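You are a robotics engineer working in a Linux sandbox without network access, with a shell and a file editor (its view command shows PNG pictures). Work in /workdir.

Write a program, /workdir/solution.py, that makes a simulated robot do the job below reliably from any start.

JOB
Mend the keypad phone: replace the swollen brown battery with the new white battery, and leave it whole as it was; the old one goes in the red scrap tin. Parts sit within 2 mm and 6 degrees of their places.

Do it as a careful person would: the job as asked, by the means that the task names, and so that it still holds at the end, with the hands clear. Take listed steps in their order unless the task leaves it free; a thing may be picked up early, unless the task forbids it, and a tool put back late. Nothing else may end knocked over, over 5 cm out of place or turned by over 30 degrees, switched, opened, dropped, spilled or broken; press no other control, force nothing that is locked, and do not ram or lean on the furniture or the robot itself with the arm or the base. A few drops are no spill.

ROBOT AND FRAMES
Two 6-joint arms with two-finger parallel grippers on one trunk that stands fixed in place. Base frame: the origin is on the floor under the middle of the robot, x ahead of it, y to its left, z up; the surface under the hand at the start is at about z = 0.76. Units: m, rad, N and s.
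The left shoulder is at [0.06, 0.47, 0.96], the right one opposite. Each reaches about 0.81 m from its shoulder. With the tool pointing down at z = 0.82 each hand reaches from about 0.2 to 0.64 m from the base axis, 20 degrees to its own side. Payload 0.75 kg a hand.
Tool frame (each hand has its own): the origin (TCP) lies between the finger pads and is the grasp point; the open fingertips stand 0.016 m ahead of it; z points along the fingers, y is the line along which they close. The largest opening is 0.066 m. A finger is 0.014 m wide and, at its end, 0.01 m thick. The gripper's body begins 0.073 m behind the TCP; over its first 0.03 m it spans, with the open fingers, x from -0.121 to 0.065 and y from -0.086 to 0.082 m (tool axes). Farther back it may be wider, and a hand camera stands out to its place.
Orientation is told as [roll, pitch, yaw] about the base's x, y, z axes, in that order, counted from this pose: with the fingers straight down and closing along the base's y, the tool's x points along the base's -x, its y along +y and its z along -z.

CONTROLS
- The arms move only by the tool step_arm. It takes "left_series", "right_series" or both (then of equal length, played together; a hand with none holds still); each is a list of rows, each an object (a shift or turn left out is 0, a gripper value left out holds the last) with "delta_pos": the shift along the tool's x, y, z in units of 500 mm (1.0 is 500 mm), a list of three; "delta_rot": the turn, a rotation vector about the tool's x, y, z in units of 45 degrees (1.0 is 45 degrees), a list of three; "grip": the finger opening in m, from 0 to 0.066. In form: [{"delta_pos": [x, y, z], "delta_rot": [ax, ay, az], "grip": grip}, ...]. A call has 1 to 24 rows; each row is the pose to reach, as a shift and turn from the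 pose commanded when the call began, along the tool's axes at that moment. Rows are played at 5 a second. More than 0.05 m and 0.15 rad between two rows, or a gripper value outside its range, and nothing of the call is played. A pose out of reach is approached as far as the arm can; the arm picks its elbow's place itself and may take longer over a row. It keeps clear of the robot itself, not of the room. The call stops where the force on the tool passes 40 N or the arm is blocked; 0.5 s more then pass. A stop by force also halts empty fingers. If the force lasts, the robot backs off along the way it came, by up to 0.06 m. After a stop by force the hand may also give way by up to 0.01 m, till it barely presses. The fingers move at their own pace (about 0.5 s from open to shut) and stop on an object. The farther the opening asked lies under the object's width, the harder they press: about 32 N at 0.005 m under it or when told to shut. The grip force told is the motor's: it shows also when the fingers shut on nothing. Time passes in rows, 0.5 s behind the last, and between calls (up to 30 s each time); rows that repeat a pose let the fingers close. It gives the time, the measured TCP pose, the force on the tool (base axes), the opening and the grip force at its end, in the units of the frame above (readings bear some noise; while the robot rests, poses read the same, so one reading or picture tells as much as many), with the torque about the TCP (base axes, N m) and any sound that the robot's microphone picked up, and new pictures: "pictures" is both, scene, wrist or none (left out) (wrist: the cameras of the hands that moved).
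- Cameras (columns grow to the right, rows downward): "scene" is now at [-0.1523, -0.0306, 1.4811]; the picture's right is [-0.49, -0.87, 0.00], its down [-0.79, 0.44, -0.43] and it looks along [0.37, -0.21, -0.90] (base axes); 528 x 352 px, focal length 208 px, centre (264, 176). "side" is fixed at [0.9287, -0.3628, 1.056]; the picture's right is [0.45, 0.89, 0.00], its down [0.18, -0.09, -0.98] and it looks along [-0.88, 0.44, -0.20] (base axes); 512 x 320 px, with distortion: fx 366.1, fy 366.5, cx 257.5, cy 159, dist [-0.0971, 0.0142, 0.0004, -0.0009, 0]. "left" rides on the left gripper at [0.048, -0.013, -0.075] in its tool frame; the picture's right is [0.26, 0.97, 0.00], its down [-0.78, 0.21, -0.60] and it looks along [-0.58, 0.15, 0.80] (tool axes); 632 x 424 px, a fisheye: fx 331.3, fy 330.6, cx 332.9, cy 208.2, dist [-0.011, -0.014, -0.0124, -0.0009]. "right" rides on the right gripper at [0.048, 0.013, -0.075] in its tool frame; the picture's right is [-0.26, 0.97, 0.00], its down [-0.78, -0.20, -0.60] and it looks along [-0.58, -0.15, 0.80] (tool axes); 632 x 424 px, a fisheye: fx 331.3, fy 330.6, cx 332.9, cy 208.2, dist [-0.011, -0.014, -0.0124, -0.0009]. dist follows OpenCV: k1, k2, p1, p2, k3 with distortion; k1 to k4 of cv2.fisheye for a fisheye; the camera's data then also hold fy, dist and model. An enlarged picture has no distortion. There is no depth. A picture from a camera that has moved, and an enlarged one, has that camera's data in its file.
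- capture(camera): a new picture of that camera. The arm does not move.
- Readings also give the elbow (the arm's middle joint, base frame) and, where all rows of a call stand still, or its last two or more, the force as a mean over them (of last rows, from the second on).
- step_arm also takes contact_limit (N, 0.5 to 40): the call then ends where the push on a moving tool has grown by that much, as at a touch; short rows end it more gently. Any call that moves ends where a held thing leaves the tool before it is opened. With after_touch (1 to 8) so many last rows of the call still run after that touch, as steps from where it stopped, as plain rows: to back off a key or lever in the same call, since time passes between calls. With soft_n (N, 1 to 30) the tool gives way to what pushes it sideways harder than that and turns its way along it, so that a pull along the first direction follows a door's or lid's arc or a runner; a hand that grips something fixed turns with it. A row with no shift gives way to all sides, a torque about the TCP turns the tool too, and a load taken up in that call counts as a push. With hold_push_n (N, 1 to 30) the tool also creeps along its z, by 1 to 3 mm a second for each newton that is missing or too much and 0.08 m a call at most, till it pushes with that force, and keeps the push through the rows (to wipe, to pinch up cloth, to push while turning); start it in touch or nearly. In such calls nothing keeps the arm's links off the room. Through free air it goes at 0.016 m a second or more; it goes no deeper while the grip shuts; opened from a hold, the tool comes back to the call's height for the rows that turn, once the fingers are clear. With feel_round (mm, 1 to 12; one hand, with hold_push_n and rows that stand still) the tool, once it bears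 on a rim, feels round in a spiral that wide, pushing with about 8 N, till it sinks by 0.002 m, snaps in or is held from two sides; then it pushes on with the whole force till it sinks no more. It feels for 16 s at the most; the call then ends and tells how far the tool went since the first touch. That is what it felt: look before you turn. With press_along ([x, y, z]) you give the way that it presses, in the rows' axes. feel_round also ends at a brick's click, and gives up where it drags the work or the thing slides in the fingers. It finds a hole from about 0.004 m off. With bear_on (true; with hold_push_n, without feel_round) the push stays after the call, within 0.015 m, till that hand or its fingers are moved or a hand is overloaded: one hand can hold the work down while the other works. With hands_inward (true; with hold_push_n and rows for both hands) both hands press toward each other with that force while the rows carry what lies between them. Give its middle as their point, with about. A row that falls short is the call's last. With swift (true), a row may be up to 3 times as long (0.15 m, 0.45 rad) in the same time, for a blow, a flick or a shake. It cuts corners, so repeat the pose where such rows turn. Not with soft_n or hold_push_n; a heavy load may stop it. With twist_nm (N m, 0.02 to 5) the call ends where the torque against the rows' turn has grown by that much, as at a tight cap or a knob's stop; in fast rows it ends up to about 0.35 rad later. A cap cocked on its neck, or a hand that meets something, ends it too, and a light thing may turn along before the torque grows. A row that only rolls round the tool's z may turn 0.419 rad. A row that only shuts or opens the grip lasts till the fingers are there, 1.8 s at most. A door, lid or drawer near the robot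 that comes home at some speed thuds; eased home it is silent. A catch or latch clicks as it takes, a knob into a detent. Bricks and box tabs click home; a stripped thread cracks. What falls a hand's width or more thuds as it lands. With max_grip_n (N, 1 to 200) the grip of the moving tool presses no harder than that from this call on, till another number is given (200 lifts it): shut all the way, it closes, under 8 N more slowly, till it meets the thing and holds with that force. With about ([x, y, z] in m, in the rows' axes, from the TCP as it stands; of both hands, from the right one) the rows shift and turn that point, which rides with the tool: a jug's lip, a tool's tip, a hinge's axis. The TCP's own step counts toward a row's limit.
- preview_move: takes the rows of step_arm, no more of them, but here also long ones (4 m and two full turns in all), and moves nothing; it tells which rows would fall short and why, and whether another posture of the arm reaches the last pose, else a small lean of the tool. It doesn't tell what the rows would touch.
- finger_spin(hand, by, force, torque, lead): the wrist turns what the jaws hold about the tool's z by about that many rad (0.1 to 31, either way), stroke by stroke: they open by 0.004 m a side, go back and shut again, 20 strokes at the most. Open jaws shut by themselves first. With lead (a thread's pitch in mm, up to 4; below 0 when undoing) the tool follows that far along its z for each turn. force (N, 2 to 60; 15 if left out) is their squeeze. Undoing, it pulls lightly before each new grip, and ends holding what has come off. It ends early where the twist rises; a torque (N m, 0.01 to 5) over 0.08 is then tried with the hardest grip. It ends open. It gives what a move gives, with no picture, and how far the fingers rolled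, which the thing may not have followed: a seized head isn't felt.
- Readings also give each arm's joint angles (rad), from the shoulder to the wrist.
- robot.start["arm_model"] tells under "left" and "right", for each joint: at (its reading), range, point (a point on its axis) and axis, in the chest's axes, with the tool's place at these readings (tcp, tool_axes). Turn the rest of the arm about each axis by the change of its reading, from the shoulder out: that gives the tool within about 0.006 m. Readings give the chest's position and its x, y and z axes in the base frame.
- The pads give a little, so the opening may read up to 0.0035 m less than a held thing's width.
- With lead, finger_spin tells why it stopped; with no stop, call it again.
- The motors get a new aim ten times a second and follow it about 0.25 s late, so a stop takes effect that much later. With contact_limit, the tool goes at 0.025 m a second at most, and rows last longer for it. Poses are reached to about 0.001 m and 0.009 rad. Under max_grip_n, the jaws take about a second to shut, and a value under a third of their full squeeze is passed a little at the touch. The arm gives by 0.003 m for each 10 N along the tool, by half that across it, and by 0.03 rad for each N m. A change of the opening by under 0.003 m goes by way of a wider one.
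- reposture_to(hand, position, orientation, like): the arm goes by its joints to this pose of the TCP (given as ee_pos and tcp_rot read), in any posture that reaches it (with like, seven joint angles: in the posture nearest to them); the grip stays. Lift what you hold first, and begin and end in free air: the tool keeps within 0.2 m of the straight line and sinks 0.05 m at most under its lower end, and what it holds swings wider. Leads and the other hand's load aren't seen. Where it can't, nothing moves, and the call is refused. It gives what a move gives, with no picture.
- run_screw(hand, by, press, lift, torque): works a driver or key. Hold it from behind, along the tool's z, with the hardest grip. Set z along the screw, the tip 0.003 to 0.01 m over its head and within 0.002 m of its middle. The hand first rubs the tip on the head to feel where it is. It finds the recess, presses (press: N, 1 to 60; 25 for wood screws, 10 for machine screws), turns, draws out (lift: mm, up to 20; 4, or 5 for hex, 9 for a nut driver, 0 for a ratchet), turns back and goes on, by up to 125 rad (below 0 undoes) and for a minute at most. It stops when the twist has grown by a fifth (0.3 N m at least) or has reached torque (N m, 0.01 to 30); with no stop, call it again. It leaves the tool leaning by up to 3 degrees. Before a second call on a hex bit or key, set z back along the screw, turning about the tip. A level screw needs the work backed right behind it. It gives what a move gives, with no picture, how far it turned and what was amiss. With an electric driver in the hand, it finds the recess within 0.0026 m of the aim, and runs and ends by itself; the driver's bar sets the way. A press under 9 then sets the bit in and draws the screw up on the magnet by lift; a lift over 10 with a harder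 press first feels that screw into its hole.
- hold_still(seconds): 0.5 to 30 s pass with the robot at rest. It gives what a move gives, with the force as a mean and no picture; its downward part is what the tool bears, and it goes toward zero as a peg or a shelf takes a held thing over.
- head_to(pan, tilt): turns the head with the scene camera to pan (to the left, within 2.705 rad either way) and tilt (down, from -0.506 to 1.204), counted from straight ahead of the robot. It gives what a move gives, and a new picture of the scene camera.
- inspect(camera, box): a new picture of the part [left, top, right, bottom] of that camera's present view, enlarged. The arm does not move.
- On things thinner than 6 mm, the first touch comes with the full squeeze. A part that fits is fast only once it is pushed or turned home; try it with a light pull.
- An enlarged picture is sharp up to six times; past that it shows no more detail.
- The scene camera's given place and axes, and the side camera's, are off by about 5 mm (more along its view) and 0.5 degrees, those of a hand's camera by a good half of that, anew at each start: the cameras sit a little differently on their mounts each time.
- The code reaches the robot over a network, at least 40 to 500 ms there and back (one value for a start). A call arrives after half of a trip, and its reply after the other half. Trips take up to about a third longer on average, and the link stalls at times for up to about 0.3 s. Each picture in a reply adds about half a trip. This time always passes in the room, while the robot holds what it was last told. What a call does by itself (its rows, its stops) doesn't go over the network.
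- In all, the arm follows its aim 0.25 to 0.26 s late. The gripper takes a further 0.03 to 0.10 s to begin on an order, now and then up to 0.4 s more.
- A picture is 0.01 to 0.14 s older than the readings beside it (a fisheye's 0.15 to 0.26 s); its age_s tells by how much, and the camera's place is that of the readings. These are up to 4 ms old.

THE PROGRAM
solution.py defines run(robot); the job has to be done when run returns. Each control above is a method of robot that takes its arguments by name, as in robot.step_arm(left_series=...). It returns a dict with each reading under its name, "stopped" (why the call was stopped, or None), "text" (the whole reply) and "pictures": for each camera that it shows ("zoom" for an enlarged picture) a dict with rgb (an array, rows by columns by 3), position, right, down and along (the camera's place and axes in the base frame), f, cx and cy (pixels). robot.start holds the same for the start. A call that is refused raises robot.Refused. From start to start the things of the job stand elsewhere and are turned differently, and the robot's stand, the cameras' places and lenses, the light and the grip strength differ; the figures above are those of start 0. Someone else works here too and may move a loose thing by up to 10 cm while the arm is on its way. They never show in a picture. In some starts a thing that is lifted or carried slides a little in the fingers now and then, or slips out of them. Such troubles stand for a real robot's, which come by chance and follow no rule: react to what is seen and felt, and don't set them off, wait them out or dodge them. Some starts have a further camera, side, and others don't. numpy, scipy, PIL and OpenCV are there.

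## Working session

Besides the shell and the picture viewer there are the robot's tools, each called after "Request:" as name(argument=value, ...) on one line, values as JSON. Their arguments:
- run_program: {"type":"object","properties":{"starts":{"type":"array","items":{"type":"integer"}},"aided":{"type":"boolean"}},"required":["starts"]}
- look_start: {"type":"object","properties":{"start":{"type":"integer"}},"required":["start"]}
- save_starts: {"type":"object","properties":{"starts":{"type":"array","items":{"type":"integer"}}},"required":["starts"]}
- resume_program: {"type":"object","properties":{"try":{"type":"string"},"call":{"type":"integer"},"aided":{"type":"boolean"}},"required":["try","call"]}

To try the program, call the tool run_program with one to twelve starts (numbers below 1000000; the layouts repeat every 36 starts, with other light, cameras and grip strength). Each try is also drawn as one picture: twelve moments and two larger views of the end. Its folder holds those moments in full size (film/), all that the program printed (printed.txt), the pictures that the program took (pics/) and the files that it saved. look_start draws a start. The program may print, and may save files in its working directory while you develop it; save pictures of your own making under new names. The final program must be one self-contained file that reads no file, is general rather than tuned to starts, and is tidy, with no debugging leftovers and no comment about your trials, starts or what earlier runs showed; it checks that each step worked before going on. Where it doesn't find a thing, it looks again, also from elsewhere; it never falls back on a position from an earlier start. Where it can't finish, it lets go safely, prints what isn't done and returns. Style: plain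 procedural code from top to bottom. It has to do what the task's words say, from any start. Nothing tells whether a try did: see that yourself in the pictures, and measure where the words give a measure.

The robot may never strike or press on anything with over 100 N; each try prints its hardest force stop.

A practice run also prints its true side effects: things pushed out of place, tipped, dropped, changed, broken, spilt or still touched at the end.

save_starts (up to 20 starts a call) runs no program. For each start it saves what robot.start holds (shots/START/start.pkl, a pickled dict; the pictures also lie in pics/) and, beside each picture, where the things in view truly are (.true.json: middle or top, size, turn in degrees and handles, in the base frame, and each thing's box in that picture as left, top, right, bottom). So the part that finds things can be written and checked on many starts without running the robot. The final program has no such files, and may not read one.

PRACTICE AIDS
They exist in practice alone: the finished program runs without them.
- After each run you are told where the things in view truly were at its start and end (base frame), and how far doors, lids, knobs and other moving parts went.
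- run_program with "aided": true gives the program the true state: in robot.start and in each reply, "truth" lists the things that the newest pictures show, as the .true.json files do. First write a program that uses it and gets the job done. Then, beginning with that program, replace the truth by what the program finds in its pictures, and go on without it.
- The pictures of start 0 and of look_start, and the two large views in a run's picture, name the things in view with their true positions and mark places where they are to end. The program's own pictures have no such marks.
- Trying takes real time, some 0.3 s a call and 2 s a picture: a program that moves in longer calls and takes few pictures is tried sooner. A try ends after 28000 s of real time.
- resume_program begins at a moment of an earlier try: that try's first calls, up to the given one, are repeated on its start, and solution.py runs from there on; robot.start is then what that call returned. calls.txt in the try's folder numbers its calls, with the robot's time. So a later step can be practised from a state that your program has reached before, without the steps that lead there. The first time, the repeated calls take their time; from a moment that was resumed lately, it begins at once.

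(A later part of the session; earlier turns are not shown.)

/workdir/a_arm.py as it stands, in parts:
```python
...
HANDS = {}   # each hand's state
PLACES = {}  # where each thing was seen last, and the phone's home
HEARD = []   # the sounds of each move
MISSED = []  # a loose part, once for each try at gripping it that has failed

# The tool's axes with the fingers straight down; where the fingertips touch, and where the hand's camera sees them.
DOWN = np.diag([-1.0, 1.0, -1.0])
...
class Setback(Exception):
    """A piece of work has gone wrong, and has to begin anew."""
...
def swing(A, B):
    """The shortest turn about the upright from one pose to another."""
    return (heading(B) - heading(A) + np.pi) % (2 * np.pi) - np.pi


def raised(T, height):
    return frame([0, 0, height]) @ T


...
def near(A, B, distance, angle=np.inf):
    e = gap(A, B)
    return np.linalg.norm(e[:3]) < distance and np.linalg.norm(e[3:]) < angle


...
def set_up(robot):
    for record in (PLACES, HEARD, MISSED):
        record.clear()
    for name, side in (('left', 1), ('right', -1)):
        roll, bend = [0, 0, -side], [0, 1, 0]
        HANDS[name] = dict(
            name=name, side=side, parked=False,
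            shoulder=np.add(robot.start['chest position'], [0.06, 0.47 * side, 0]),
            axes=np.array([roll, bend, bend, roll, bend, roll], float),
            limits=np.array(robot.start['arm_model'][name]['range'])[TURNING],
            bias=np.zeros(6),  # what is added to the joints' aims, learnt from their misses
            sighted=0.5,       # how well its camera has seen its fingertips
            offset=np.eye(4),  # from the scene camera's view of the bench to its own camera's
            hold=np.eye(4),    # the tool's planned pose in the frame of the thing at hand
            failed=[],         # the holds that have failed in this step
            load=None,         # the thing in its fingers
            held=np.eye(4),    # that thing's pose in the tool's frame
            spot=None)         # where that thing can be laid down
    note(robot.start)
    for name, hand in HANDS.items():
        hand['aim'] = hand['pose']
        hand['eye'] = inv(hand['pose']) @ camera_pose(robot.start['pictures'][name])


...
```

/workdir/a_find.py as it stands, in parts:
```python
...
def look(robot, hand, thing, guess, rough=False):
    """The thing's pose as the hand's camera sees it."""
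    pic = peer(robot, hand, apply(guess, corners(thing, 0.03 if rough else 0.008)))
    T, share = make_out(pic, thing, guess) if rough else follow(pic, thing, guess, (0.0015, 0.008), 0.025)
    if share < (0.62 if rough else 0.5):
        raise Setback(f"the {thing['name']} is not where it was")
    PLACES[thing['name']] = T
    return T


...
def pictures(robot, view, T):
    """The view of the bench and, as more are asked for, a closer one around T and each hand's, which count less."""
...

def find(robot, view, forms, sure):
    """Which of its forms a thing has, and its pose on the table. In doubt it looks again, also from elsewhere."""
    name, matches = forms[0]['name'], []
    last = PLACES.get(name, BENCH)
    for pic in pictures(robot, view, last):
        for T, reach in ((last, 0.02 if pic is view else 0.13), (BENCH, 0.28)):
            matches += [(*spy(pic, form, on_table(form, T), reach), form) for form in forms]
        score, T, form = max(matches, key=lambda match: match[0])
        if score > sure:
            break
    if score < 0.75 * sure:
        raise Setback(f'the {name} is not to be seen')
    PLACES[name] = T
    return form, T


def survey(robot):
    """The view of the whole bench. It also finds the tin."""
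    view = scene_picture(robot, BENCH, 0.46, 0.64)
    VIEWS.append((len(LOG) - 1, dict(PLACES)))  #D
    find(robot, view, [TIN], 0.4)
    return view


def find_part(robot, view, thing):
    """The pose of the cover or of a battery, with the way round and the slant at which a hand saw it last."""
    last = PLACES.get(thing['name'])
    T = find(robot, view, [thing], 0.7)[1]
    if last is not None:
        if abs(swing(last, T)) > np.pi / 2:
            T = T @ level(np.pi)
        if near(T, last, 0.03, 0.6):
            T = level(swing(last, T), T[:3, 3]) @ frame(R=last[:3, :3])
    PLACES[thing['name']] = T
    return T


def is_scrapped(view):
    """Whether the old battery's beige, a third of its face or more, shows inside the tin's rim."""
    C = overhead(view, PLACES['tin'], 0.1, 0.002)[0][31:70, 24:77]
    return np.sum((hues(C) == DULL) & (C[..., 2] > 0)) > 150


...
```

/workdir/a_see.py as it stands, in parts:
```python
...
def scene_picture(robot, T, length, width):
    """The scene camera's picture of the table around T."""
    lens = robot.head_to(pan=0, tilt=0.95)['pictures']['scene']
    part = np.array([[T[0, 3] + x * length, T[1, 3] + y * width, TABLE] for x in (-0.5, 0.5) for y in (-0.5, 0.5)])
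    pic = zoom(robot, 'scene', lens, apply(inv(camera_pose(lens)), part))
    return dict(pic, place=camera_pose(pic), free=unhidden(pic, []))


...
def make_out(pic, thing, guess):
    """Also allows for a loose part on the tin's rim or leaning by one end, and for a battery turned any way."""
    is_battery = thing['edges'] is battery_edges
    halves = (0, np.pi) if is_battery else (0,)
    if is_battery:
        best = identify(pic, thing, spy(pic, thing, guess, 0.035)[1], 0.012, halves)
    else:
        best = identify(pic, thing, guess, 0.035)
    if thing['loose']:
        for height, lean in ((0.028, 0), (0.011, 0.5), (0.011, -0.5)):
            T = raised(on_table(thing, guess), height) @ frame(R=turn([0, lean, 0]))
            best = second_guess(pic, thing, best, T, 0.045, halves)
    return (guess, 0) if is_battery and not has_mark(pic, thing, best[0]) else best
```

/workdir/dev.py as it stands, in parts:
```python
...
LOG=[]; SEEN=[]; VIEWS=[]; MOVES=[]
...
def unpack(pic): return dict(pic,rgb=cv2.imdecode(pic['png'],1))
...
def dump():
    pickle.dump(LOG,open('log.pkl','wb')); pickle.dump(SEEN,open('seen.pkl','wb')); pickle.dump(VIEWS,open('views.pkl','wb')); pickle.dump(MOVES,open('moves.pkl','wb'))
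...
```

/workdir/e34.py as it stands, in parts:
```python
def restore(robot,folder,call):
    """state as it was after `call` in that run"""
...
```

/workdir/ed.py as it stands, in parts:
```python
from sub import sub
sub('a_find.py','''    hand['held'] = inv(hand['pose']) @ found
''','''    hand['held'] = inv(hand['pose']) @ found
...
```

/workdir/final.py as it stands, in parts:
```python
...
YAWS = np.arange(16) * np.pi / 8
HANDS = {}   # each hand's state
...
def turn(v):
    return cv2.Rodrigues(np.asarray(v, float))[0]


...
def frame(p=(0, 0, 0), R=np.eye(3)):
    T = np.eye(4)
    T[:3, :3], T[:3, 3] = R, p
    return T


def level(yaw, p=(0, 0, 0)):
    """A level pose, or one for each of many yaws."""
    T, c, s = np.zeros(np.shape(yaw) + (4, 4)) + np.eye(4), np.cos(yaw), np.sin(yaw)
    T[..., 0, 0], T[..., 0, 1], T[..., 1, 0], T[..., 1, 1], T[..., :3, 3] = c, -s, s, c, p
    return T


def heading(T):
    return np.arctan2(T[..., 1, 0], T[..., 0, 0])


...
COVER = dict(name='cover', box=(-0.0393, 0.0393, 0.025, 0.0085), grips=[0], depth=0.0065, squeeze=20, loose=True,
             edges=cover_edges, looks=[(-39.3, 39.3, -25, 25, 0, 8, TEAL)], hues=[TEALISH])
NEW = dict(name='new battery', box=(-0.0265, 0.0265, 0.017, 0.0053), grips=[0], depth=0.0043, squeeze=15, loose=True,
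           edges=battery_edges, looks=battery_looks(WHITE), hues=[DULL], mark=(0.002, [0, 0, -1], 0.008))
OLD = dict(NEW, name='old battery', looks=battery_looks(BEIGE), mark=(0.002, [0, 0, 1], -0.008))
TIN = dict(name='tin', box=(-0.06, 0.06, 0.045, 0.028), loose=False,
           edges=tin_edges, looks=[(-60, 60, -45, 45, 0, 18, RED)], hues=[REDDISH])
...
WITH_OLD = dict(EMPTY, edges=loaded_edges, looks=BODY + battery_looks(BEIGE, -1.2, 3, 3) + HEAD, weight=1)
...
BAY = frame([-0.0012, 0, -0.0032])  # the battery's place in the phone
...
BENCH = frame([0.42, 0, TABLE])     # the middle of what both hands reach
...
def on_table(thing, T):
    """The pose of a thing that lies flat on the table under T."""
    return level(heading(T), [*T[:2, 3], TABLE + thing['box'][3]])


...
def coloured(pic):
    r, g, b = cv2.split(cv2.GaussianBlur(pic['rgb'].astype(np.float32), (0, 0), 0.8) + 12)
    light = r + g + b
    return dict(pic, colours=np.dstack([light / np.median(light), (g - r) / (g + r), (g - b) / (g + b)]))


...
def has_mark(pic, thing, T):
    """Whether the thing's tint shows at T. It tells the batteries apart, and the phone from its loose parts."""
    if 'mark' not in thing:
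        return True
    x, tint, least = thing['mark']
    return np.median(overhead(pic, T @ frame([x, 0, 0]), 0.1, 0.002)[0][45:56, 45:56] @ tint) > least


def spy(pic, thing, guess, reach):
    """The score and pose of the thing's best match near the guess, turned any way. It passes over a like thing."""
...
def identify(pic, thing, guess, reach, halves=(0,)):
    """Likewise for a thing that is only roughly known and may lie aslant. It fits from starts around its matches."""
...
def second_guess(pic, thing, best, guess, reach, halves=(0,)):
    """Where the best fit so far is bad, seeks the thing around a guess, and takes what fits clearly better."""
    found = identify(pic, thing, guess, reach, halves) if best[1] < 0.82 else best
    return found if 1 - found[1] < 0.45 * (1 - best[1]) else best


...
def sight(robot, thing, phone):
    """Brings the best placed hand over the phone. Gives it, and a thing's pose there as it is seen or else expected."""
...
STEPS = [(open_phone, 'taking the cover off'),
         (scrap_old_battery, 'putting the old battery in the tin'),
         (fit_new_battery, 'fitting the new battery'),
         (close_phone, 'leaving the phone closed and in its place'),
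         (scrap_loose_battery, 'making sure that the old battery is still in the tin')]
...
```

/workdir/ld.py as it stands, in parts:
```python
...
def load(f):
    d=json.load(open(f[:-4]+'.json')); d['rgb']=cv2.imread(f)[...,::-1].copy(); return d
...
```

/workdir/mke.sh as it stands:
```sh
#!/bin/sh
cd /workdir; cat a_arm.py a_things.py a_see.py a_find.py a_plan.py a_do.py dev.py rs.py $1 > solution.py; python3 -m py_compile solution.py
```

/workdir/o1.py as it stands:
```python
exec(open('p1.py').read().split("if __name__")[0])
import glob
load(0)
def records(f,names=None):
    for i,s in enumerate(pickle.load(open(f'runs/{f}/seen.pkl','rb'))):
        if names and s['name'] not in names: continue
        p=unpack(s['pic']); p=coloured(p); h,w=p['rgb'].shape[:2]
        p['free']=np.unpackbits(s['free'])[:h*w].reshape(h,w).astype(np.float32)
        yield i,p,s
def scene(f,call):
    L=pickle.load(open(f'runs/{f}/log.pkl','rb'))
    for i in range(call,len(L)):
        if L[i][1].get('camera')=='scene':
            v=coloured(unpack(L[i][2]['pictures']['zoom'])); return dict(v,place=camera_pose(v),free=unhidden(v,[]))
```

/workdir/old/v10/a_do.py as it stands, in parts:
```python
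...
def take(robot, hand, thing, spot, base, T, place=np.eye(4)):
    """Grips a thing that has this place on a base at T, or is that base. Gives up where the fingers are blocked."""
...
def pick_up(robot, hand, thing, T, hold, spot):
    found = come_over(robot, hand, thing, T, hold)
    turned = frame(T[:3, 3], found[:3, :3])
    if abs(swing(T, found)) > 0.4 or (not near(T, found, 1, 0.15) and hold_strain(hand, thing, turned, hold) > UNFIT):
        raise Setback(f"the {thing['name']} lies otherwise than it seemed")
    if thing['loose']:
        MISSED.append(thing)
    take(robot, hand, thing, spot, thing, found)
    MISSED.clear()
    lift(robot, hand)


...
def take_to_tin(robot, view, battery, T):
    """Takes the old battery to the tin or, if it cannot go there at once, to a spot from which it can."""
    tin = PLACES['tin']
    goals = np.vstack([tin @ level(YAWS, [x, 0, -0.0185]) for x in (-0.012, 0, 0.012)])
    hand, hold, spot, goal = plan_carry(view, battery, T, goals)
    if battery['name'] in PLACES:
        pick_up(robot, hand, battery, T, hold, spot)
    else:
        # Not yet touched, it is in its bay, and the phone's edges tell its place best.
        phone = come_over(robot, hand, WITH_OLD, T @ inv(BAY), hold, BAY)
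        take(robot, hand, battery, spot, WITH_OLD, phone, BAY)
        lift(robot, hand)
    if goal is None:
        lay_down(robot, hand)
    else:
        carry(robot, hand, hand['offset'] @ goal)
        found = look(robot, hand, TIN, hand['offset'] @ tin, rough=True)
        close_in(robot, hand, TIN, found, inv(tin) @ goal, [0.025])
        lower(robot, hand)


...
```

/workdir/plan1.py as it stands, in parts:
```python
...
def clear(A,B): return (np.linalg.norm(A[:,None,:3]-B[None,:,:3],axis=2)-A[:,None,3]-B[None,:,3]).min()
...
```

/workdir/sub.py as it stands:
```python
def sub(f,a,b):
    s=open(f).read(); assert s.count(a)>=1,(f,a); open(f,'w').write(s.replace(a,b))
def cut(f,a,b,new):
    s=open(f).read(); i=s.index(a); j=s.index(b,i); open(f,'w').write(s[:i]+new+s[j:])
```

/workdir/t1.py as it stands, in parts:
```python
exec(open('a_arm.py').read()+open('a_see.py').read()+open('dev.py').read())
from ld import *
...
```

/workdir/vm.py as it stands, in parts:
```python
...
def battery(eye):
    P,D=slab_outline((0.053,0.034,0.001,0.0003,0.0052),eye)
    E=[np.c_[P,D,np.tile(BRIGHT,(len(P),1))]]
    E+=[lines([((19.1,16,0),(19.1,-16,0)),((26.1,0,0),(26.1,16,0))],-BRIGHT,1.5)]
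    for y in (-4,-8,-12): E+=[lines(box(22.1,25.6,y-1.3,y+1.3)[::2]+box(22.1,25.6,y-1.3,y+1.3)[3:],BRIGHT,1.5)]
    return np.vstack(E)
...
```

```bash
cd /workdir && cat > d4.py <<'E'
exec(open('o1.py').read())
TH={'cover':COVER,'new battery':NEW,'old battery':OLD}
old_make_out=make_out
def slants(pic, thing, T):
    ray = pic['place'][:3, 3] - T[:3, 3]
    low, high = (frame(T[:3, 3] + ray * (on_table(thing, T)[2, 3] + h - T[2, 3]) / ray[2]) for h in (0.011, 0.028))
    return [high] + [low @ frame(R=turn(0.5 * axis)) for axis in level(YAWS[::2])[:, :3, 0]]
def make_out(pic, thing, guess):
    T = spy(pic, thing, guess, 0.04)[1]
    best = identify(pic, thing, T, 0.012, (0, np.pi))
    sc=[]
    if thing['loose'] and best[1] < 0.82:
        matches = [spy(pic, thing, plane, 0.02) for plane in slants(pic, thing, T)]
        for s, T in sorted(matches, key=lambda match: -match[0])[:3]:
            best = second_guess(pic, thing, best, T, 0.008, (0, np.pi)); sc.append('%.2f>%.2f'%(s,best[1]))
    global SC; SC=sc
    return best if has_mark(pic, thing, best[0]) else (guess, 0)
H=pickle.load(open('oddh.pkl','rb'))
part=int(sys.argv[1])
for i,h in enumerate(H):
    if i%2!=part: continue
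    s=h['s']; p=coloured(unpack(s['pic'])); hh,w=p['rgb'].shape[:2]; p['free']=np.unpackbits(s['free'])[:hh*w].reshape(hh,w).astype(np.float32)
    t=h['truth']; th=TH[h['name']]; o=[]
    g=on_table(th,frame(np.array(t['centre'])+np.r_[np.random.default_rng(i).normal(0,0.012,2),0]))@level(np.radians(t['yaw']+90+(20 if t['tilt']>25 else 4)))
    for f in(old_make_out,make_out):
        t0=time.time(); T,sh=f(p,th,g)
        o.append('%.2f e%3.0f y%4.0f t%3.0f %.0fs'%(sh,1000*np.linalg.norm(T[:3,3]-t['centre']),(np.degrees(heading(T))-t['yaw']-90+180)%360-180,np.degrees(np.arccos(T[2,2])),time.time()-t0))
    print('%2d'%i,h['run'],h['name'][:3],'%2d'%t['tilt'],'|',' | '.join(o),*SC,flush=True)
E
export OMP_NUM_THREADS=1; (python3 d4.py 0 | grep -v "^   spy" > /tmp/a0.txt &  python3 d4.py 1 | grep -v "^   spy" > /tmp/a1.txt; wait); sort -n /tmp/a0.txt /tmp/a1.txt
```

```text
 0 044_start48 cov 22 | 0.81 e  5 y   3 t 19 5s | 0.83 e  5 y   3 t 20 3s
 1 044_start48 cov 20 | 0.92 e  6 y   3 t 18 1s | 0.92 e  6 y-177 t 18 2s
 2 044_start48 cov 20 | 0.89 e  5 y   4 t 17 1s | 0.91 e  5 y   4 t 17 4s
 3 044_start48 cov 18 | 0.90 e  6 y   4 t 16 1s | 0.82 e  6 y   4 t 16 3s
 4 046_start50 old 28 | 0.87 e  4 y  -8 t 29 8s | 0.87 e  4 y  -8 t 29 10s 0.60>0.87 0.58>0.87 0.55>0.87
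 5 046_start50 old 28 | 0.87 e  3 y  -8 t 29 7s | 0.87 e  3 y  -8 t 29 10s 0.61>0.87 0.58>0.87 0.55>0.87
 6 046_start50 old 28 | 0.00 e 28 y  20 t  0 9s | 0.91 e  3 y  -7 t 28 9s 0.46>0.91 0.45>0.91 0.41>0.91
 7 046_start50 old 28 | 0.00 e 13 y  20 t  0 9s | 0.90 e  4 y  -7 t 28 9s 0.45>0.90 0.44>0.90 0.41>0.90
 8 046_start50 old 28 | 0.55 e  9 y  -7 t  4 9s | 1.00 e  4 y  -9 t 30 10s 0.52>1.00 0.50>1.00 0.50>1.00
 9 047_start65 new  0 | 0.94 e  5 y  -3 t  2 1s | 0.94 e  5 y  -3 t  2 1s
10 048_start50 cov 18 | 0.93 e  7 y  -7 t 16 2s | 0.93 e  7 y 173 t 16 3s
11 048_start50 cov 18 | 0.79 e  5 y  -6 t 17 5s | 0.83 e  5 y  -6 t 17 3s
12 048_start50 cov 18 | 0.98 e  5 y  -2 t 20 0s | 0.98 e  5 y 178 t 20 1s
13 048_start50 cov 18 | 0.88 e  4 y  -4 t  8 1s | 0.93 e  6 y 178 t 17 2s
14 048_start50 cov 18 | 0.95 e  6 y  -7 t 17 0s | 0.96 e  6 y 173 t 17 1s
15 048_start50 cov 18 | 0.98 e  6 y  -2 t 20 0s | 0.98 e  6 y  -2 t 20 1s
16 048_start50 cov 18 | 0.98 e  5 y  -1 t 21 0s | 0.98 e  5 y  -1 t 21 2s
17 048_start50 cov 18 | 0.94 e  5 y  -2 t 19 0s | 0.93 e  5 y  -2 t 19 1s
18 048_start50 cov 18 | 0.98 e  9 y  -8 t 16 0s | 0.98 e  9 y  -8 t 16 1s
19 048_start50 cov 18 | 0.95 e  5 y  -7 t 16 0s | 0.95 e  5 y 173 t 16 2s
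20 048_start50 cov 18 | 0.95 e  5 y  -2 t 20 0s | 0.95 e  5 y  -2 t 20 1s
21 048_start50 cov 18 | 0.93 e  5 y  -2 t 18 1s | 0.92 e  5 y 178 t 17 3s
22 048_start73 cov 15 | 0.94 e  5 y   2 t 18 0s | 0.94 e  5 y-178 t 18 1s
23 048_start73 cov 15 | 0.93 e  6 y   3 t 16 1s | 0.93 e  6 y-177 t 16 3s
24 048_start73 cov 15 | 0.93 e  7 y   3 t 16 1s | 0.93 e  7 y   3 t 16 3s
25 048_start74 new  7 | 0.99 e  3 y   2 t  5 1s | 0.99 e  3 y   2 t  5 1s
26 048_start74 new  7 | 0.99 e  2 y   2 t  5 3s | 0.99 e  2 y   2 t  5 1s
27 048_start74 new 16 | 1.00 e 16 y  -1 t 16 1s | 1.00 e 16 y  -1 t 16 1s
28 048_start75 new  0 | 0.97 e 10 y   1 t  3 1s | 0.97 e 10 y   1 t  3 1s
29 048_start75 new 14 | 1.00 e 11 y   1 t 13 1s | 1.00 e 11 y   1 t 13 1s
30 048_start76 new  0 | 1.00 e  5 y  -1 t  6 1s | 1.00 e  5 y  -1 t  6 1s
31 048_start77 old  0 | 0.99 e  2 y  -2 t  1 4s | 0.99 e  2 y  -2 t  1 8s 0.81>0.99 0.61>0.99 0.60>0.99
32 048_start77 old  0 | 1.00 e  3 y  -2 t  1 4s | 1.00 e  3 y  -2 t  1 8s 0.61>1.00 0.53>1.00 0.52>1.00
33 048_start77 old  0 | 1.00 e  3 y  -1 t  1 4s | 1.00 e  3 y  -1 t  1 9s 0.58>1.00 0.55>1.00 0.54>1.00
34 048_start77 old  0 | 1.00 e  3 y  -1 t  1 4s | 1.00 e  3 y  -1 t  1 9s 0.59>1.00 0.55>1.00 0.54>1.00
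35 048_start77 old  0 | 0.99 e  2 y  -1 t  1 4s | 0.99 e  2 y  -1 t  1 7s 0.77>0.99 0.63>0.99 0.59>0.99
36 048_start77 old  0 | 0.98 e  2 y  -2 t  0 4s | 0.98 e  2 y  -2 t  0 7s 0.74>0.98 0.68>0.98 0.65>0.98
37 048_start78 cov 15 | 0.98 e  6 y   0 t 15 0s | 0.97 e  6 y-180 t 15 2s
38 048_start78 cov 15 | 0.94 e  4 y  -2 t 14 0s | 0.94 e  4 y  -2 t 14 2s
39 048_start78 cov 13 | 0.98 e  5 y   0 t 11 0s | 0.98 e  5 y-180 t 11 1s
40 048_start79 cov 15 | 0.97 e  5 y   3 t 17 0s | 0.97 e  5 y-177 t 17 1s
41 048_start79 cov 15 | 0.84 e  5 y   3 t 15 1s | 0.84 e  5 y   3 t 15 3s
42 048_start79 cov 15 | 0.87 e  6 y   3 t 18 1s | 0.87 e  6 y-177 t 18 3s
43 048_start79 cov 15 | 0.79 e  7 y   3 t 14 5s | 0.95 e  6 y   3 t 16 2s
44 048_start80 cov 15 | 0.96 e  3 y  -2 t 13 0s | 0.95 e  3 y 178 t 13 1s
45 049_start50 new  0 | 1.00 e  4 y  -2 t  2 1s | 1.00 e  4 y  -2 t  2 1s
46 049_start83 cov 19 | 0.90 e 12 y  -3 t 19 1s | 0.90 e 12 y  -3 t 19 3s
47 049_start83 cov 19 | 0.82 e 19 y  -2 t 22 1s | 0.85 e 19 y  -2 t 21 3s
48 049_start88 old 13 | 0.97 e  5 y  -3 t 14 1s | 0.97 e  5 y  -3 t 14 1s
49 049_start88 old 38 | 1.00 e  5 y  -3 t 38 5s | 1.00 e  5 y  -3 t 38 8s 0.71>1.00 0.65>1.00 0.63>1.00
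50 049_start88 old 38 | 1.00 e  5 y  -3 t 38 6s | 1.00 e  5 y  -3 t 38 7s 0.77>1.00 0.73>1.00 0.70>1.00
51 049_start88 old 38 | 1.00 e  5 y  -3 t 37 7s | 1.00 e  5 y  -3 t 37 8s 0.71>1.00 0.65>1.00 0.63>1.00
52 049_start88 old 38 | 1.00 e  5 y  -3 t 38 7s | 1.00 e  5 y  -3 t 38 7s 0.78>1.00 0.75>1.00 0.70>1.00
53 049_start88 old 38 | 1.00 e  5 y  -2 t 35 4s | 0.98 e  5 y  -2 t 37 7s 0.80>0.98 0.77>0.98 0.74>0.98
54 049_start88 old 38 | 0.99 e 11 y 177 t 38 5s | 1.00 e  5 y  -3 t 38 8s 0.80>1.00 0.73>1.00 0.72>1.00
55 049_start89 cov 15 | 0.96 e  4 y   0 t 15 1s | 0.96 e  4 y   0 t 15 1s
56 049_start90 cov 12 | 0.92 e  7 y   3 t 10 1s | 0.92 e  7 y-177 t 10 3s
57 049_start90 cov 11 | 0.89 e  7 y  -3 t 11 1s | 0.89 e  7 y  -3 t 11 3s
58 049_start90 cov 11 | 0.91 e  6 y  -3 t 10 1s | 0.92 e  6 y  -3 t 10 3s
59 049_start91 cov 19 | 0.92 e  6 y   2 t 18 1s | 0.93 e  6 y-178 t 18 3s
60 049_start91 cov 19 | 0.87 e  5 y   2 t 16 1s | 0.84 e  5 y   2 t 16 3s
61 049_start91 old 24 | 0.84 e  9 y  -1 t 19 3s | 0.84 e  9 y  -1 t 19 3s
```

```bash
cd /workdir && cat > /tmp/ed1.py <<'E'
import sys; sys.path.insert(0,'/workdir')
from sub import *
sub('a_arm.py','''PLACES = {}  # where each thing was seen last, and the phone's home
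''','''PLACES = {}  # where a hand saw or left each thing last, the tin's place and the phone's home
''')
sub('a_arm.py','''MISSED = []  # a loose part, once for each try at gripping it that has failed
''','''MISSED = []  # a loose part, once for each try at gripping it that has failed
SOUGHT = []  # the name and the supposed pose of each thing that a hand has sought in vain
''')
sub('a_arm.py','(PLACES, HEARD, MISSED)','(PLACES, HEARD, MISSED, SOUGHT)')
sub('a_arm.py','''def raised(T, height):''','''def turned_like(T, other):
    """T, turned half round if it points away from the other pose."""
    return T @ level(np.pi) if abs(swing(other, T)) > np.pi / 2 else T


def raised(T, height):''')
cut('a_see.py','def make_out(','NOTHING' if 0 else '    return (guess, 0) if is_battery','''def slants(pic, thing, T):
    """The planes in which a part that shows at T may lie instead: on the tin's rim, or leaning any way."""
    ray = pic['place'][:3, 3] - T[:3, 3]
    low, high = (frame(T[:3, 3] + ray * (on_table(thing, T)[2, 3] + up - T[2, 3]) / ray[2]) for up in (0.011, 0.028))
    return [high] + [low @ frame(R=turn(0.5 * axis)) for axis in level(YAWS[::2])[:, :3, 0]]


def make_out(pic, thing, guess):
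    """The pose and share of a thing at first sight. A part may lie otherwise than guessed, or be the other battery."""
    if thing['name'] in ('phone', 'tin'):
        return identify(pic, thing, guess, 0.035)
    T = spy(pic, thing, guess, 0.04)[1]
    best = identify(pic, thing, T, 0.012, (0, np.pi))
    if best[1] < 0.82:
        matches = [spy(pic, thing, plane, 0.02) for plane in slants(pic, thing, T)]
        for _, T in sorted(matches, key=lambda match: -match[0])[:2]:
            best = second_guess(pic, thing, best, T, 0.008, (0, np.pi))
    T, share = best
    return turned_like(T, guess) if thing is COVER else T, share * has_mark(pic, thing, T)
''')
s=open('a_see.py').read(); i=s.index('    return (guess, 0) if is_battery'); open('a_see.py','w').write(s[:i])
sub('a_find.py','''    if share < (0.62 if rough else 0.5):
''','''    if share < (0.62 if rough else 0.5):
        SOUGHT.append((thing['name'], guess))
''')
cut('a_find.py','def find(robot','def is_scrapped','''def find(robot, view, forms, sure):
    """Which of its forms a thing has, and its pose on the table. In doubt it looks again, also from elsewhere,
    and then favours the place where a hand saw it last and shuns those where one has sought it in vain."""
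    name, matches = forms[0]['name'], []
    last = PLACES.get(name, BENCH)
    for pic in pictures(robot, view, last):
        for T, reach in [(last, 0.055), (BENCH, 0.28)] + [(last, 0.13)] * (pic is not view):
            matches += [(*spy(pic, form, on_table(form, T), reach), form) for form in forms]
        score, T, form = max(matches, key=lambda match: match[0])
        if score > sure:
            return form, T
    matches = [(score + 0.15 * (name in PLACES and near(T, on_table(form, last), 0.06)), T, form)
               for score, T, form in matches]
    matches = [(score - 0.08 * sum(sought == name and near(T, place, 0.035) for sought, place in SOUGHT), T, form)
               for score, T, form in matches if score > 0.75 * sure]
    if not matches:
        raise Setback(f'the {name} is not to be seen')
    _, T, form = max(matches, key=lambda match: match[0])
    return form, T


def survey(robot):
    """The view of the whole bench. It also finds the tin."""
    view = scene_picture(robot, BENCH, 0.46, 0.64)
    VIEWS.append((len(LOG) - 1, dict(PLACES)))  #D
    PLACES['tin'] = find(robot, view, [TIN], 0.4)[1]
    return view


def find_part(robot, view, thing):
    """The pose of the cover or of a battery, the way round that a hand saw it last, and as then if it lay aslant."""
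    T = find(robot, view, [thing], 0.7)[1]
    last = PLACES.get(thing['name'], T)
    return last if last[2, 2] < 0.985 and near(T, last, 0.045) else turned_like(T, last)


''')
E
python3 /tmp/ed1.py; tail -25 a_see.py; grep -n "PLACES" a_*.py
```

```text
def follow(pic, thing, guess, doubt, reach):
    return second_guess(pic, thing, track(pic, thing['edges'], guess, doubt), guess, reach)


def slants(pic, thing, T):
    """The planes in which a part that shows at T may lie instead: on the tin's rim, or leaning any way."""
    ray = pic['place'][:3, 3] - T[:3, 3]
    low, high = (frame(T[:3, 3] + ray * (on_table(thing, T)[2, 3] + up - T[2, 3]) / ray[2]) for up in (0.011, 0.028))
    return [high] + [low @ frame(R=turn(0.5 * axis)) for axis in level(YAWS[::2])[:, :3, 0]]


def make_out(pic, thing, guess):
    """The pose and share of a thing at first sight. A part may lie otherwise than guessed, or be the other battery."""
    if thing['name'] in ('phone', 'tin'):
        return identify(pic, thing, guess, 0.035)
    T = spy(pic, thing, guess, 0.04)[1]
    best = identify(pic, thing, T, 0.012, (0, np.pi))
    if best[1] < 0.82:
        matches = [spy(pic, thing, plane, 0.02) for plane in slants(pic, thing, T)]
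        for _, T in sorted(matches, key=lambda match: -match[0])[:2]:
            best = second_guess(pic, thing, best, T, 0.008, (0, np.pi))
    T, share = best
    return turned_like(T, guess) if thing is COVER else T, share * has_mark(pic, thing, T)
a_arm.py:20:PLACES = {}  # where a hand saw or left each thing last, the tin's place and the phone's home
a_arm.py:164:    for record in (PLACES, HEARD, MISSED, SOUGHT):
a_do.py:88:    way = apply(inv(hand['offset'] @ PLACES['tin']), np.linspace(*((end @ hand['held'])[:3, 3] for end in ends), 30))
a_do.py:96:    PLACES[thing['name']] = hand['pose'] @ hand['held']
a_do.py:158:    PLACES[thing['name']] = goal
a_do.py:219:    PLACES.setdefault('home', T)
a_do.py:239:        PLACES.setdefault('home', phone)
a_do.py:249:    if form is WITH_OLD or 'cover' in PLACES or any(hand['failed'] for hand in HANDS.values()):
a_do.py:250:        PLACES.setdefault('cover', phone)
a_do.py:264:    tin = PLACES['tin']
a_do.py:267:    if battery['name'] in PLACES:
a_do.py:328:    home = PLACES.get('home', phone)
a_find.py:57:    PLACES[thing['name']] = T
a_find.py:105:    last = PLACES.get(name, BENCH)
a_find.py:112:    matches = [(score + 0.15 * (name in PLACES and near(T, on_table(form, last), 0.06)), T, form)
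a_find.py:125:    VIEWS.append((len(LOG) - 1, dict(PLACES)))  #D
a_find.py:126:    PLACES['tin'] = find(robot, view, [TIN], 0.4)[1]
a_find.py:133:    last = PLACES.get(thing['name'], T)
a_find.py:139:    C = overhead(view, PLACES['tin'], 0.1, 0.002)[0][31:70, 24:77]
a_find.py:146:    last = PLACES.get(battery['name'], T)
a_plan.py:39:    in_tin = apply(inv(PLACES['tin']), P)
a_plan.py:94:        room = room_on_bench(view, WHOLE, PLACES.get('home'), 0.004, False)
```

```bash
cd /workdir && cat > /tmp/ed2.py <<'E'
import sys; sys.path.insert(0,'/workdir')
from sub import *
cut('a_find.py','def find_part(','def is_scrapped','''def find_part(robot, view, thing):
    """The pose of the cover or of a battery. Near where a hand saw it last, it is taken to be turned as it was then."""
    T = find(robot, view, [thing], 0.7)[1]
    last = PLACES.get(thing['name'], T)
    return frame(T[:3, 3], last[:3, :3]) if near(T, last, 0.06) else turned_like(T, last)


''')
sub('a_do.py','''    if battery['name'] in PLACES:
''','''    if battery['loose'] or battery['name'] in PLACES:
''')
sub('a_do.py','''        take(robot, hand, battery, spot, WITH_OLD, phone, BAY)
''','''        PLACES[battery['name']] = phone @ BAY
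        take(robot, hand, battery, spot, WITH_OLD, phone, BAY)
''')
sub('a_do.py','''    MISSED.clear()
    for _ in range(24)''','''    MISSED.clear()
    SOUGHT.clear()
    for _ in range(24)''')
E
python3 /tmp/ed2.py; cat rs.py e34.py; for r in 049_start88:110 049_start87:68 049_start91:116 048_start77:86 048_start50:235 049_start84:117; do n=${r%:*}; c=${r#*:}; echo $r; sed -n "$((c-1)),$((c+2))p" runs/$n/calls.txt | cut -c1-100; done; grep -n "^[a-z_]* call" runs/048_start77/out.txt | head -6;  grep -n "^[a-z_]* call" runs/048_start50/out.txt | head -22
```

```text
def restore(robot,folder,call):
    """state as it was after `call` in that run"""
    old=pickle.load(open('/workdir/runs/%s/log.pkl'%folder,'rb'))
    rec=Rec(robot); rec.start=old[0][2]; set_up(rec)
    things={t['name']:t for t in (NEW,OLD,COVER,WHOLE)}
    for h,v in old[call+1][3].items(): HANDS[h].update(v,load=things.get(v['load']))
    note(robot.start)
    S=[s for s in pickle.load(open('/workdir/runs/%s/seen.pkl'%folder,'rb'))]
    for c,P in pickle.load(open('/workdir/runs/%s/views.pkl'%folder,'rb')):
        if c<=call+8: PLACES.update(P)
    return rec,old,S
def tru(robot,*names): return ' '.join('%s %s y%.0f t%.0f'%(n[:6],np.array(t['centre'])*1000,t['yaw'],t['tilt']) for n in names for k,t in robot.truth.items() if n in k and 'centre' in t)

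def restore(robot,folder,call):
    """state as it was after `call` in that run"""
    old=pickle.load(open('/workdir/runs/%s/log.pkl'%folder,'rb'))
    rec=Rec(robot); rec.start=old[0][2]; set_up(rec)
    things={t['name']:t for t in (NEW,OLD,COVER,WHOLE)}
    for h,v in old[call+1][3].items(): HANDS[h].update(v,load=things.get(v['load']))
    note(robot.start)
    S=[s for s in pickle.load(open('/workdir/runs/%s/seen.pkl'%folder,'rb'))]
    for c,P in pickle.load(open('/workdir/runs/%s/views.pkl'%folder,'rb')):
        if c<=call+8: PLACES.update(P)
    return rec,old,S
def tru(robot,*names): return ' '.join('%s %s y%.0f t%.0f'%(n[:6],np.array(t['centre'])*1000,t['yaw'],t['tilt']) for n in names for k,t in robot.truth.items() if n in k and 'centre' in t)
# practice only: goes on from the moment at which the new battery had slipped onto the phone
def run(robot):
    global set_up, STEPS
    rec,old,S=restore(robot,'046_start65',150)
    HANDS['right']['aim']=HANDS['right']['pose']
    set_up=lambda r:None; STEPS=STEPS[2:3]
    try: job(rec)
    finally: dump()
049_start88:110
109 255.4 s step_arm
110 256.8 s step_arm
111 258.0 s step_arm
112 259.4 s step_arm
049_start87:68
67 173.8 s step_arm
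68 175.4 s step_arm
69 176.7 s step_arm
70 178.5 s step_arm
049_start91:116
115 302.9 s step_arm
116 304.5 s step_arm
117 305.8 s step_arm
118 307.4 s step_arm
048_start77:86
85 192.5 s step_arm
86 192.6 s inspect
87 195.4 s step_arm
88 196.8 s step_arm
048_start50:235
234 530.2 s inspect
235 532.9 s step_arm
236 534.3 s step_arm
237 535.6 s step_arm
049_start84:117
116 279.0 s step_arm
117 280.5 s step_arm
118 281.7 s step_arm
119 283.2 s step_arm
1:open_phone call 0
29:open_phone call 27
63:open_phone call 66
78:scrap_old_battery call 73
102:scrap_old_battery call 87
123:scrap_old_battery call 95
1:open_phone call 0
28:open_phone call 25
62:open_phone call 64
77:scrap_old_battery call 69
105:scrap_old_battery call 90
117:fit_new_battery call 96
143:fit_new_battery call 111
170:fit_new_battery call 134
225:fit_new_battery call 173
284:fit_new_battery call 206
305:close_phone call 215
347:close_phone call 236
383:close_phone call 252
418:close_phone call 267
444:close_phone call 282
484:close_phone call 300
510:close_phone call 315
548:close_phone call 332
574:close_phone call 347
597:close_phone call 354
632:close_phone call 369
658:close_phone call 384
```

```bash
cd /workdir && cat > e35.py <<'E'
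# practice only: goes on from the moment of a drop in an earlier try
CASES=[('049_start88',110,1),('049_start87',68,1),('049_start91',116,1),('048_start77',87,1),('048_start50',236,3),('049_start84',117,1)]
def run(robot):
    global set_up, STEPS
    for folder,call,k in CASES:
        t=float([l for l in open('/workdir/runs/%s/calls.txt'%folder) if l.startswith('%d '%call)][0].split()[1])
        if abs(t-robot.start['clock'])<0.11: break
    else: raise SystemExit('no case')
    rec,old,S=restore(robot,folder,call)
    for h in HANDS.values():
        if not h['parked']: h['aim']=h['pose']
    set_up=lambda r:None; STEPS=STEPS[k:k+1]
    try: job(rec)
    finally: dump()
E
./mke.sh e35.py
```

```text
(no output)
```

Request:
resume_program(try="049_start88", call=110, aided=true)

```text
start 88: the program crashed; ended at 254 s after 0 calls; force stops 0; side effects: none; picture: runs/050_start88/film.png
truly, at the start (base frame, m): black keypad phone middle [0.455, -0.02, 0.768], turned -56.0 degrees; new white battery middle [0.349, 0.199, 0.763], turned 77.0 degrees; teal battery cover middle [0.439, -0.031, 0.772], turned -56.0 degrees; tin top [0.346, -0.158, 0.764], turned -89.0 degrees; red scrap tin middle [0.346, -0.158, 0.774], turned -89.0 degrees; battery rest middle [0.334, 0.1, 0.766], turned -99.0 degrees; power bank button middle [0.664, -0.095, 0.779], slid to -0.0 (shut 0.0, open 0.002); charging board middle [0.6, 0.04, 0.763], turned -86.0 degrees; cordless soldering iron middle [0.742, -0.165, 0.786], turned 0.0 degrees; soldering iron rest middle [0.724, -0.165, 0.774], turned 0.0 degrees; wireless power bank middle [0.745, -0.07, 0.769], turned -90.0 degrees; red opened phone middle [0.585, 0.37, 0.764], turned -90.0 degrees
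truly, at the end (base frame, m): black keypad phone middle [0.429, -0.007, 0.768], turned -12.0 degrees; new white battery middle [0.349, 0.199, 0.763], turned 77.0 degrees; teal battery cover middle [0.367, -0.031, 0.764], turned 4.0 degrees; swollen brown battery middle [0.39, -0.093, 0.777], turned 1.0 degrees; tin top [0.346, -0.158, 0.764], turned -89.0 degrees; red scrap tin middle [0.346, -0.158, 0.774], turned -89.0 degrees; battery rest middle [0.334, 0.1, 0.766], turned -99.0 degrees; charging board middle [0.6, 0.04, 0.763], turned -86.0 degrees; power bank button middle [0.664, -0.095, 0.779], slid to -0.0 (shut 0.0, open 0.002); soldering iron power button middle [0.675, -0.165, 0.796], slid to -0.0 (shut 0.0, open 0.002); cordless soldering iron middle [0.742, -0.165, 0.786], turned 0.0 degrees; soldering iron rest middle [0.724, -0.165, 0.774], turned 0.0 degrees; red opened phone middle [0.585, 0.37, 0.764], turned -90.0 degrees; wireless power bank middle [0.745, -0.07, 0.769], turned -90.0 degrees; battery charger middle [0.775, 0.05, 0.774], turned -90.0 degrees; charger lid middle [0.787, 0.051, 0.793], turned to -0.0 degrees (shut 0.0, open 105.0)
truly, parts that move: power bank button slides from 0 (shut) to 2 (open) mm: -0 at the start, -0 to -0 on the way, -0 at the end; charger lid turns from 0 (shut) to 105 (open) degrees: -0 at the start, -0 to -0 on the way, -0 at the end; hot plate dial turns from -50 (shut) to 50 (open) degrees: -50 at the start, -50 to -50 on the way, -50 at the end; hot plate power button slides from 0 (shut) to 2 (open) mm: -0 at the start, -0 to -0 on the way, -0 at the end; soldering iron power button slides from 0 (shut) to 2 (open) mm: -0 at the start, -0 to -0 on the way, -0 at the end
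no case
```

Request:
resume_program(try="049_start87", call=68, aided=true)

```text
start 87: the program crashed; ended at 172 s after 0 calls; force stops 0; side effects: none; picture: runs/051_start87/film.png
truly, at the start (base frame, m): black keypad phone middle [0.382, 0.041, 0.768], turned -73.0 degrees; new white battery middle [0.482, 0.009, 0.763], turned -1.0 degrees; teal battery cover middle [0.364, 0.035, 0.772], turned -73.0 degrees; tin top [0.464, -0.093, 0.764], turned -92.0 degrees; red scrap tin middle [0.464, -0.093, 0.774], turned -92.0 degrees; battery rest middle [0.42, 0.147, 0.766], turned -76.0 degrees; charging board middle [0.65, 0.09, 0.763], turned -86.0 degrees; power bank button middle [0.714, -0.045, 0.779], slid to -0.0 (shut 0.0, open 0.002); red opened phone middle [0.635, 0.42, 0.764], turned -90.0 degrees
truly, at the end (base frame, m): black keypad phone middle [0.382, 0.044, 0.768], turned -72.0 degrees; new white battery middle [0.482, 0.009, 0.763], turned -1.0 degrees; teal battery cover middle [0.327, 0.092, 0.764], turned -54.0 degrees; swollen brown battery middle [0.378, 0.021, 0.774], turned -64.0 degrees; tin top [0.464, -0.093, 0.764], turned -92.0 degrees; battery rest middle [0.42, 0.147, 0.766], turned -76.0 degrees; red scrap tin middle [0.464, -0.093, 0.774], turned -92.0 degrees; charging board middle [0.65, 0.09, 0.763], turned -86.0 degrees; power bank button middle [0.714, -0.045, 0.779], slid to -0.0 (shut 0.0, open 0.002); red opened phone middle [0.635, 0.42, 0.764], turned -90.0 degrees; cordless soldering iron middle [0.793, -0.115, 0.786], turned 0.0 degrees; soldering iron rest middle [0.774, -0.115, 0.774], turned 0.0 degrees; wireless power bank middle [0.795, -0.02, 0.769], turned -90.0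 degrees
truly, parts that move: power bank button slides from 0 (shut) to 2 (open) mm: -0 at the start, -0 to -0 on the way, -0 at the end; charger lid turns from 0 (shut) to 105 (open) degrees: -0 at the start, -0 to -0 on the way, -0 at the end; hot plate dial turns from -50 (shut) to 50 (open) degrees: -50 at the start, -50 to -50 on the way, -50 at the end
no case
```

Request:
resume_program(try="049_start91", call=116, aided=true)

```text
start 91: the program crashed; ended at 302 s after 0 calls; force stops 1, the hardest at 41 N; side effects: none; picture: runs/052_start91/film.png
truly, at the start (base frame, m): black keypad phone middle [0.406, 0.013, 0.768], turned -81.0 degrees; new white battery middle [0.317, -0.119, 0.763], turned -37.0 degrees; teal battery cover middle [0.387, 0.01, 0.772], turned -81.0 degrees; tin top [0.485, -0.092, 0.764], turned -92.0 degrees; red scrap tin middle [0.485, -0.092, 0.774], turned -92.0 degrees; battery rest middle [0.404, 0.121, 0.766], turned -101.0 degrees; soldering iron power button middle [0.675, -0.165, 0.796], slid to -0.0 (shut 0.0, open 0.002); power bank button middle [0.664, -0.095, 0.779], slid to -0.0 (shut 0.0, open 0.002); charging board middle [0.6, 0.04, 0.763], turned -86.0 degrees; cordless soldering iron middle [0.742, -0.165, 0.786], turned 0.0 degrees; soldering iron rest middle [0.724, -0.165, 0.774], turned 0.0 degrees; red opened phone middle [0.585, 0.37, 0.764], turned -90.0 degrees
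truly, at the end (base frame, m): black keypad phone middle [0.369, -0.001, 0.768], turned 10.0 degrees; new white battery middle [0.317, -0.119, 0.763], turned -37.0 degrees; teal battery cover middle [0.293, 0.157, 0.764], turned -23.0 degrees; swollen brown battery middle [0.396, -0.037, 0.774], turned 4.0 degrees; tin top [0.485, -0.092, 0.764], turned -92.0 degrees; red scrap tin middle [0.485, -0.092, 0.774], turned -92.0 degrees; battery rest middle [0.404, 0.121, 0.766], turned -101.0 degrees; charging board middle [0.6, 0.04, 0.763], turned -86.0 degrees; power bank button middle [0.664, -0.095, 0.779], slid to -0.0 (shut 0.0, open 0.002); soldering iron power button middle [0.675, -0.165, 0.796], slid to -0.0 (shut 0.0, open 0.002); charger power button middle [0.727, 0.018, 0.785], slid to -0.0 (shut 0.0, open 0.002); cordless soldering iron middle [0.742, -0.165, 0.786], turned 0.0 degrees; wireless power bank middle [0.745, -0.07, 0.769], turned -90.0 degrees; soldering iron rest middle [0.724, -0.165, 0.774], turned 0.0 degrees; red opened phone middle [0.585, 0.37, 0.764], turned -90.0 degrees; battery charger middle [0.775, 0.05, 0.774], turned -90.0 degrees
truly, parts that move: soldering iron power button slides from 0 (shut) to 2 (open) mm: -0 at the start, -0 to -0 on the way, -0 at the end; power bank button slides from 0 (shut) to 2 (open) mm: -0 at the start, -0 to -0 on the way, -0 at the end; charger lid turns from 0 (shut) to 105 (open) degrees: -0 at the start, -0 to -0 on the way, -0 at the end; hot plate dial turns from -50 (shut) to 50 (open) degrees: -50 at the start, -50 to -50 on the way, -50 at the end; charger power button slides from 0 (shut) to 2 (open) mm: -0 at the start, -0 to -0 on the way, -0 at the end
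no case
```

Request:
resume_program(try="048_start77", call=87, aided=true)

```text
start 77: the program crashed; ended at 194 s after 0 calls; force stops 0; side effects: none; picture: runs/053_start77/film.png
truly, at the start (base frame, m): black keypad phone middle [0.424, -0.063, 0.768], turned -96.0 degrees; new white battery middle [0.473, 0.147, 0.763], turned -133.0 degrees; teal battery cover middle [0.406, -0.061, 0.772], turned -96.0 degrees; tin top [0.477, -0.191, 0.764], turned -106.0 degrees; battery rest middle [0.551, -0.015, 0.766], turned -96.0 degrees; red scrap tin middle [0.477, -0.191, 0.774], turned -106.0 degrees; charging board middle [0.65, -0.01, 0.763], turned -86.0 degrees; red opened phone middle [0.635, 0.32, 0.764], turned -90.0 degrees; hot plate dial middle [0.785, 0.172, 0.788], turned to -50.0 degrees (shut -50.0, open 50.0)
truly, at the end (base frame, m): black keypad phone middle [0.382, -0.064, 0.768], turned -117.0 degrees; new white battery middle [0.473, 0.147, 0.763], turned -133.0 degrees; teal battery cover middle [0.336, -0.137, 0.764], turned -135.0 degrees; swollen brown battery middle [0.435, -0.136, 0.791], turned -149.0 degrees; tin top [0.477, -0.191, 0.764], turned -106.0 degrees; red scrap tin middle [0.477, -0.191, 0.774], turned -106.0 degrees; battery rest middle [0.551, -0.015, 0.766], turned -96.0 degrees; charging board middle [0.65, -0.01, 0.763], turned -86.0 degrees; power bank button middle [0.714, -0.145, 0.779], slid to -0.0 (shut 0.0, open 0.002); soldering iron power button middle [0.725, -0.215, 0.796], slid to -0.0 (shut 0.0, open 0.002); cordless soldering iron middle [0.792, -0.215, 0.786], turned 0.0 degrees; soldering iron rest middle [0.774, -0.215, 0.774], turned 0.0 degrees; charger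 power button middle [0.777, -0.032, 0.785], slid to -0.0 (shut 0.0, open 0.002); wireless power bank middle [0.795, -0.12, 0.769], turned -90.0 degrees; red opened phone middle [0.635, 0.32, 0.764], turned -90.0 degrees; battery charger middle [0.825, 0.0, 0.774], turned -90.0 degrees
truly, parts that move: hot plate dial turns from -50 (shut) to 50 (open) degrees: -50 at the start, -50 to -50 on the way, -50 at the end; power bank button slides from 0 (shut) to 2 (open) mm: -0 at the start, -0 to -0 on the way, -0 at the end; soldering iron power button slides from 0 (shut) to 2 (open) mm: -0 at the start, -0 to -0 on the way, -0 at the end; charger power button slides from 0 (shut) to 2 (open) mm: -0 at the start, -0 to -0 on the way, -0 at the end; charger lid turns from 0 (shut) to 105 (open) degrees: -0 at the start, -0 to -0 on the way, -0 at the end
no case
```

```bash
cd /workdir && cat > e35.py <<'E'
# practice only: goes on from the moment of a drop in an earlier try
CASES=[('049_start88',110,1),('049_start87',68,1),('049_start91',116,1),('048_start77',87,1),('048_start50',236,3),('049_start84',117,1)]
def run(robot):
    global set_up, STEPS
    def when(folder,call,k): return abs(robot.start['clock']+1.4-float([l for l in open('/workdir/runs/%s/calls.txt'%folder) if l.startswith('%d '%call)][0].split()[1]))
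    folder,call,k=min(CASES,key=lambda c:when(*c))
    rec,old,S=restore(robot,folder,call)
    for h in HANDS.values():
        if not h['parked']: h['aim']=h['pose']
    set_up=lambda r:None; STEPS=STEPS[k:k+1]
    try: job(rec)
    finally: dump()
E
./mke.sh e35.py
```

```text
(no output)
```

Request:
resume_program(try="049_start88", call=110, aided=true)

```text
start 88: the program ran to its end; ended at 404 s after 58 calls; force stops 0; side effects: none; picture: runs/054_start88/film.png
truly, at the start (base frame, m): black keypad phone middle [0.455, -0.02, 0.768], turned -56.0 degrees; new white battery middle [0.349, 0.199, 0.763], turned 77.0 degrees; teal battery cover middle [0.439, -0.031, 0.772], turned -56.0 degrees; tin top [0.346, -0.158, 0.764], turned -89.0 degrees; red scrap tin middle [0.346, -0.158, 0.774], turned -89.0 degrees; battery rest middle [0.334, 0.1, 0.766], turned -99.0 degrees; power bank button middle [0.664, -0.095, 0.779], slid to -0.0 (shut 0.0, open 0.002); charging board middle [0.6, 0.04, 0.763], turned -86.0 degrees; cordless soldering iron middle [0.742, -0.165, 0.786], turned 0.0 degrees; soldering iron rest middle [0.724, -0.165, 0.774], turned 0.0 degrees; wireless power bank middle [0.745, -0.07, 0.769], turned -90.0 degrees; red opened phone middle [0.585, 0.37, 0.764], turned -90.0 degrees
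truly, at the end (base frame, m): black keypad phone middle [0.429, -0.007, 0.768], turned -12.0 degrees; new white battery middle [0.349, 0.199, 0.763], turned 77.0 degrees; teal battery cover middle [0.367, -0.03, 0.764], turned 4.0 degrees; swollen brown battery middle [0.334, -0.159, 0.767], turned 22.0 degrees; tin top [0.346, -0.158, 0.764], turned -89.0 degrees; red scrap tin middle [0.346, -0.158, 0.774], turned -89.0 degrees; battery rest middle [0.334, 0.1, 0.766], turned -99.0 degrees; red opened phone middle [0.585, 0.37, 0.764], turned -90.0 degrees
truly, parts that move: power bank button slides from 0 (shut) to 2 (open) mm: -0 at the start, -0 to -0 on the way, -0 at the end; soldering iron power button slides from 0 (shut) to 2 (open) mm: -0 at the start, -0 to -0 on the way, -0 at the end; charger power button slides from 0 (shut) to 2 (open) mm: -0 at the start, -0 to -0 on the way, -0 at the end
Setback: the old battery lies otherwise than it seemed
The phone is mended.
```

Request:
resume_program(try="049_start87", call=68, aided=true)

```text
start 87: the program ran to its end; ended at 289 s after 43 calls; force stops 0; side effects: none; picture: runs/055_start87/film.png
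truly, at the start (base frame, m): black keypad phone middle [0.382, 0.041, 0.768], turned -73.0 degrees; new white battery middle [0.482, 0.009, 0.763], turned -1.0 degrees; teal battery cover middle [0.364, 0.035, 0.772], turned -73.0 degrees; tin top [0.464, -0.093, 0.764], turned -92.0 degrees; red scrap tin middle [0.464, -0.093, 0.774], turned -92.0 degrees; battery rest middle [0.42, 0.147, 0.766], turned -76.0 degrees; charging board middle [0.65, 0.09, 0.763], turned -86.0 degrees; power bank button middle [0.714, -0.045, 0.779], slid to -0.0 (shut 0.0, open 0.002); red opened phone middle [0.635, 0.42, 0.764], turned -90.0 degrees
truly, at the end (base frame, m): black keypad phone middle [0.382, 0.044, 0.768], turned -72.0 degrees; new white battery middle [0.482, 0.009, 0.763], turned -1.0 degrees; teal battery cover middle [0.327, 0.092, 0.764], turned -54.0 degrees; swollen brown battery middle [0.464, -0.096, 0.767], turned -3.0 degrees; tin top [0.464, -0.092, 0.764], turned -92.0 degrees; battery rest middle [0.42, 0.147, 0.766], turned -76.0 degrees; red scrap tin middle [0.464, -0.092, 0.774], turned -92.0 degrees; red opened phone middle [0.635, 0.42, 0.764], turned -90.0 degrees
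truly, parts that move: power bank button slides from 0 (shut) to 2 (open) mm: -0 at the start, -0 to -0 on the way, -0 at the end; soldering iron power button slides from 0 (shut) to 2 (open) mm: -0 at the start, -0 to -0 on the way, -0 at the end; charger power button slides from 0 (shut) to 2 (open) mm: -0 at the start, -0 to -0 on the way, -0 at the end; charger lid turns from 0 (shut) to 105 (open) degrees: -0 at the start, -0 to -0 on the way, -0 at the end
The phone is mended.
```

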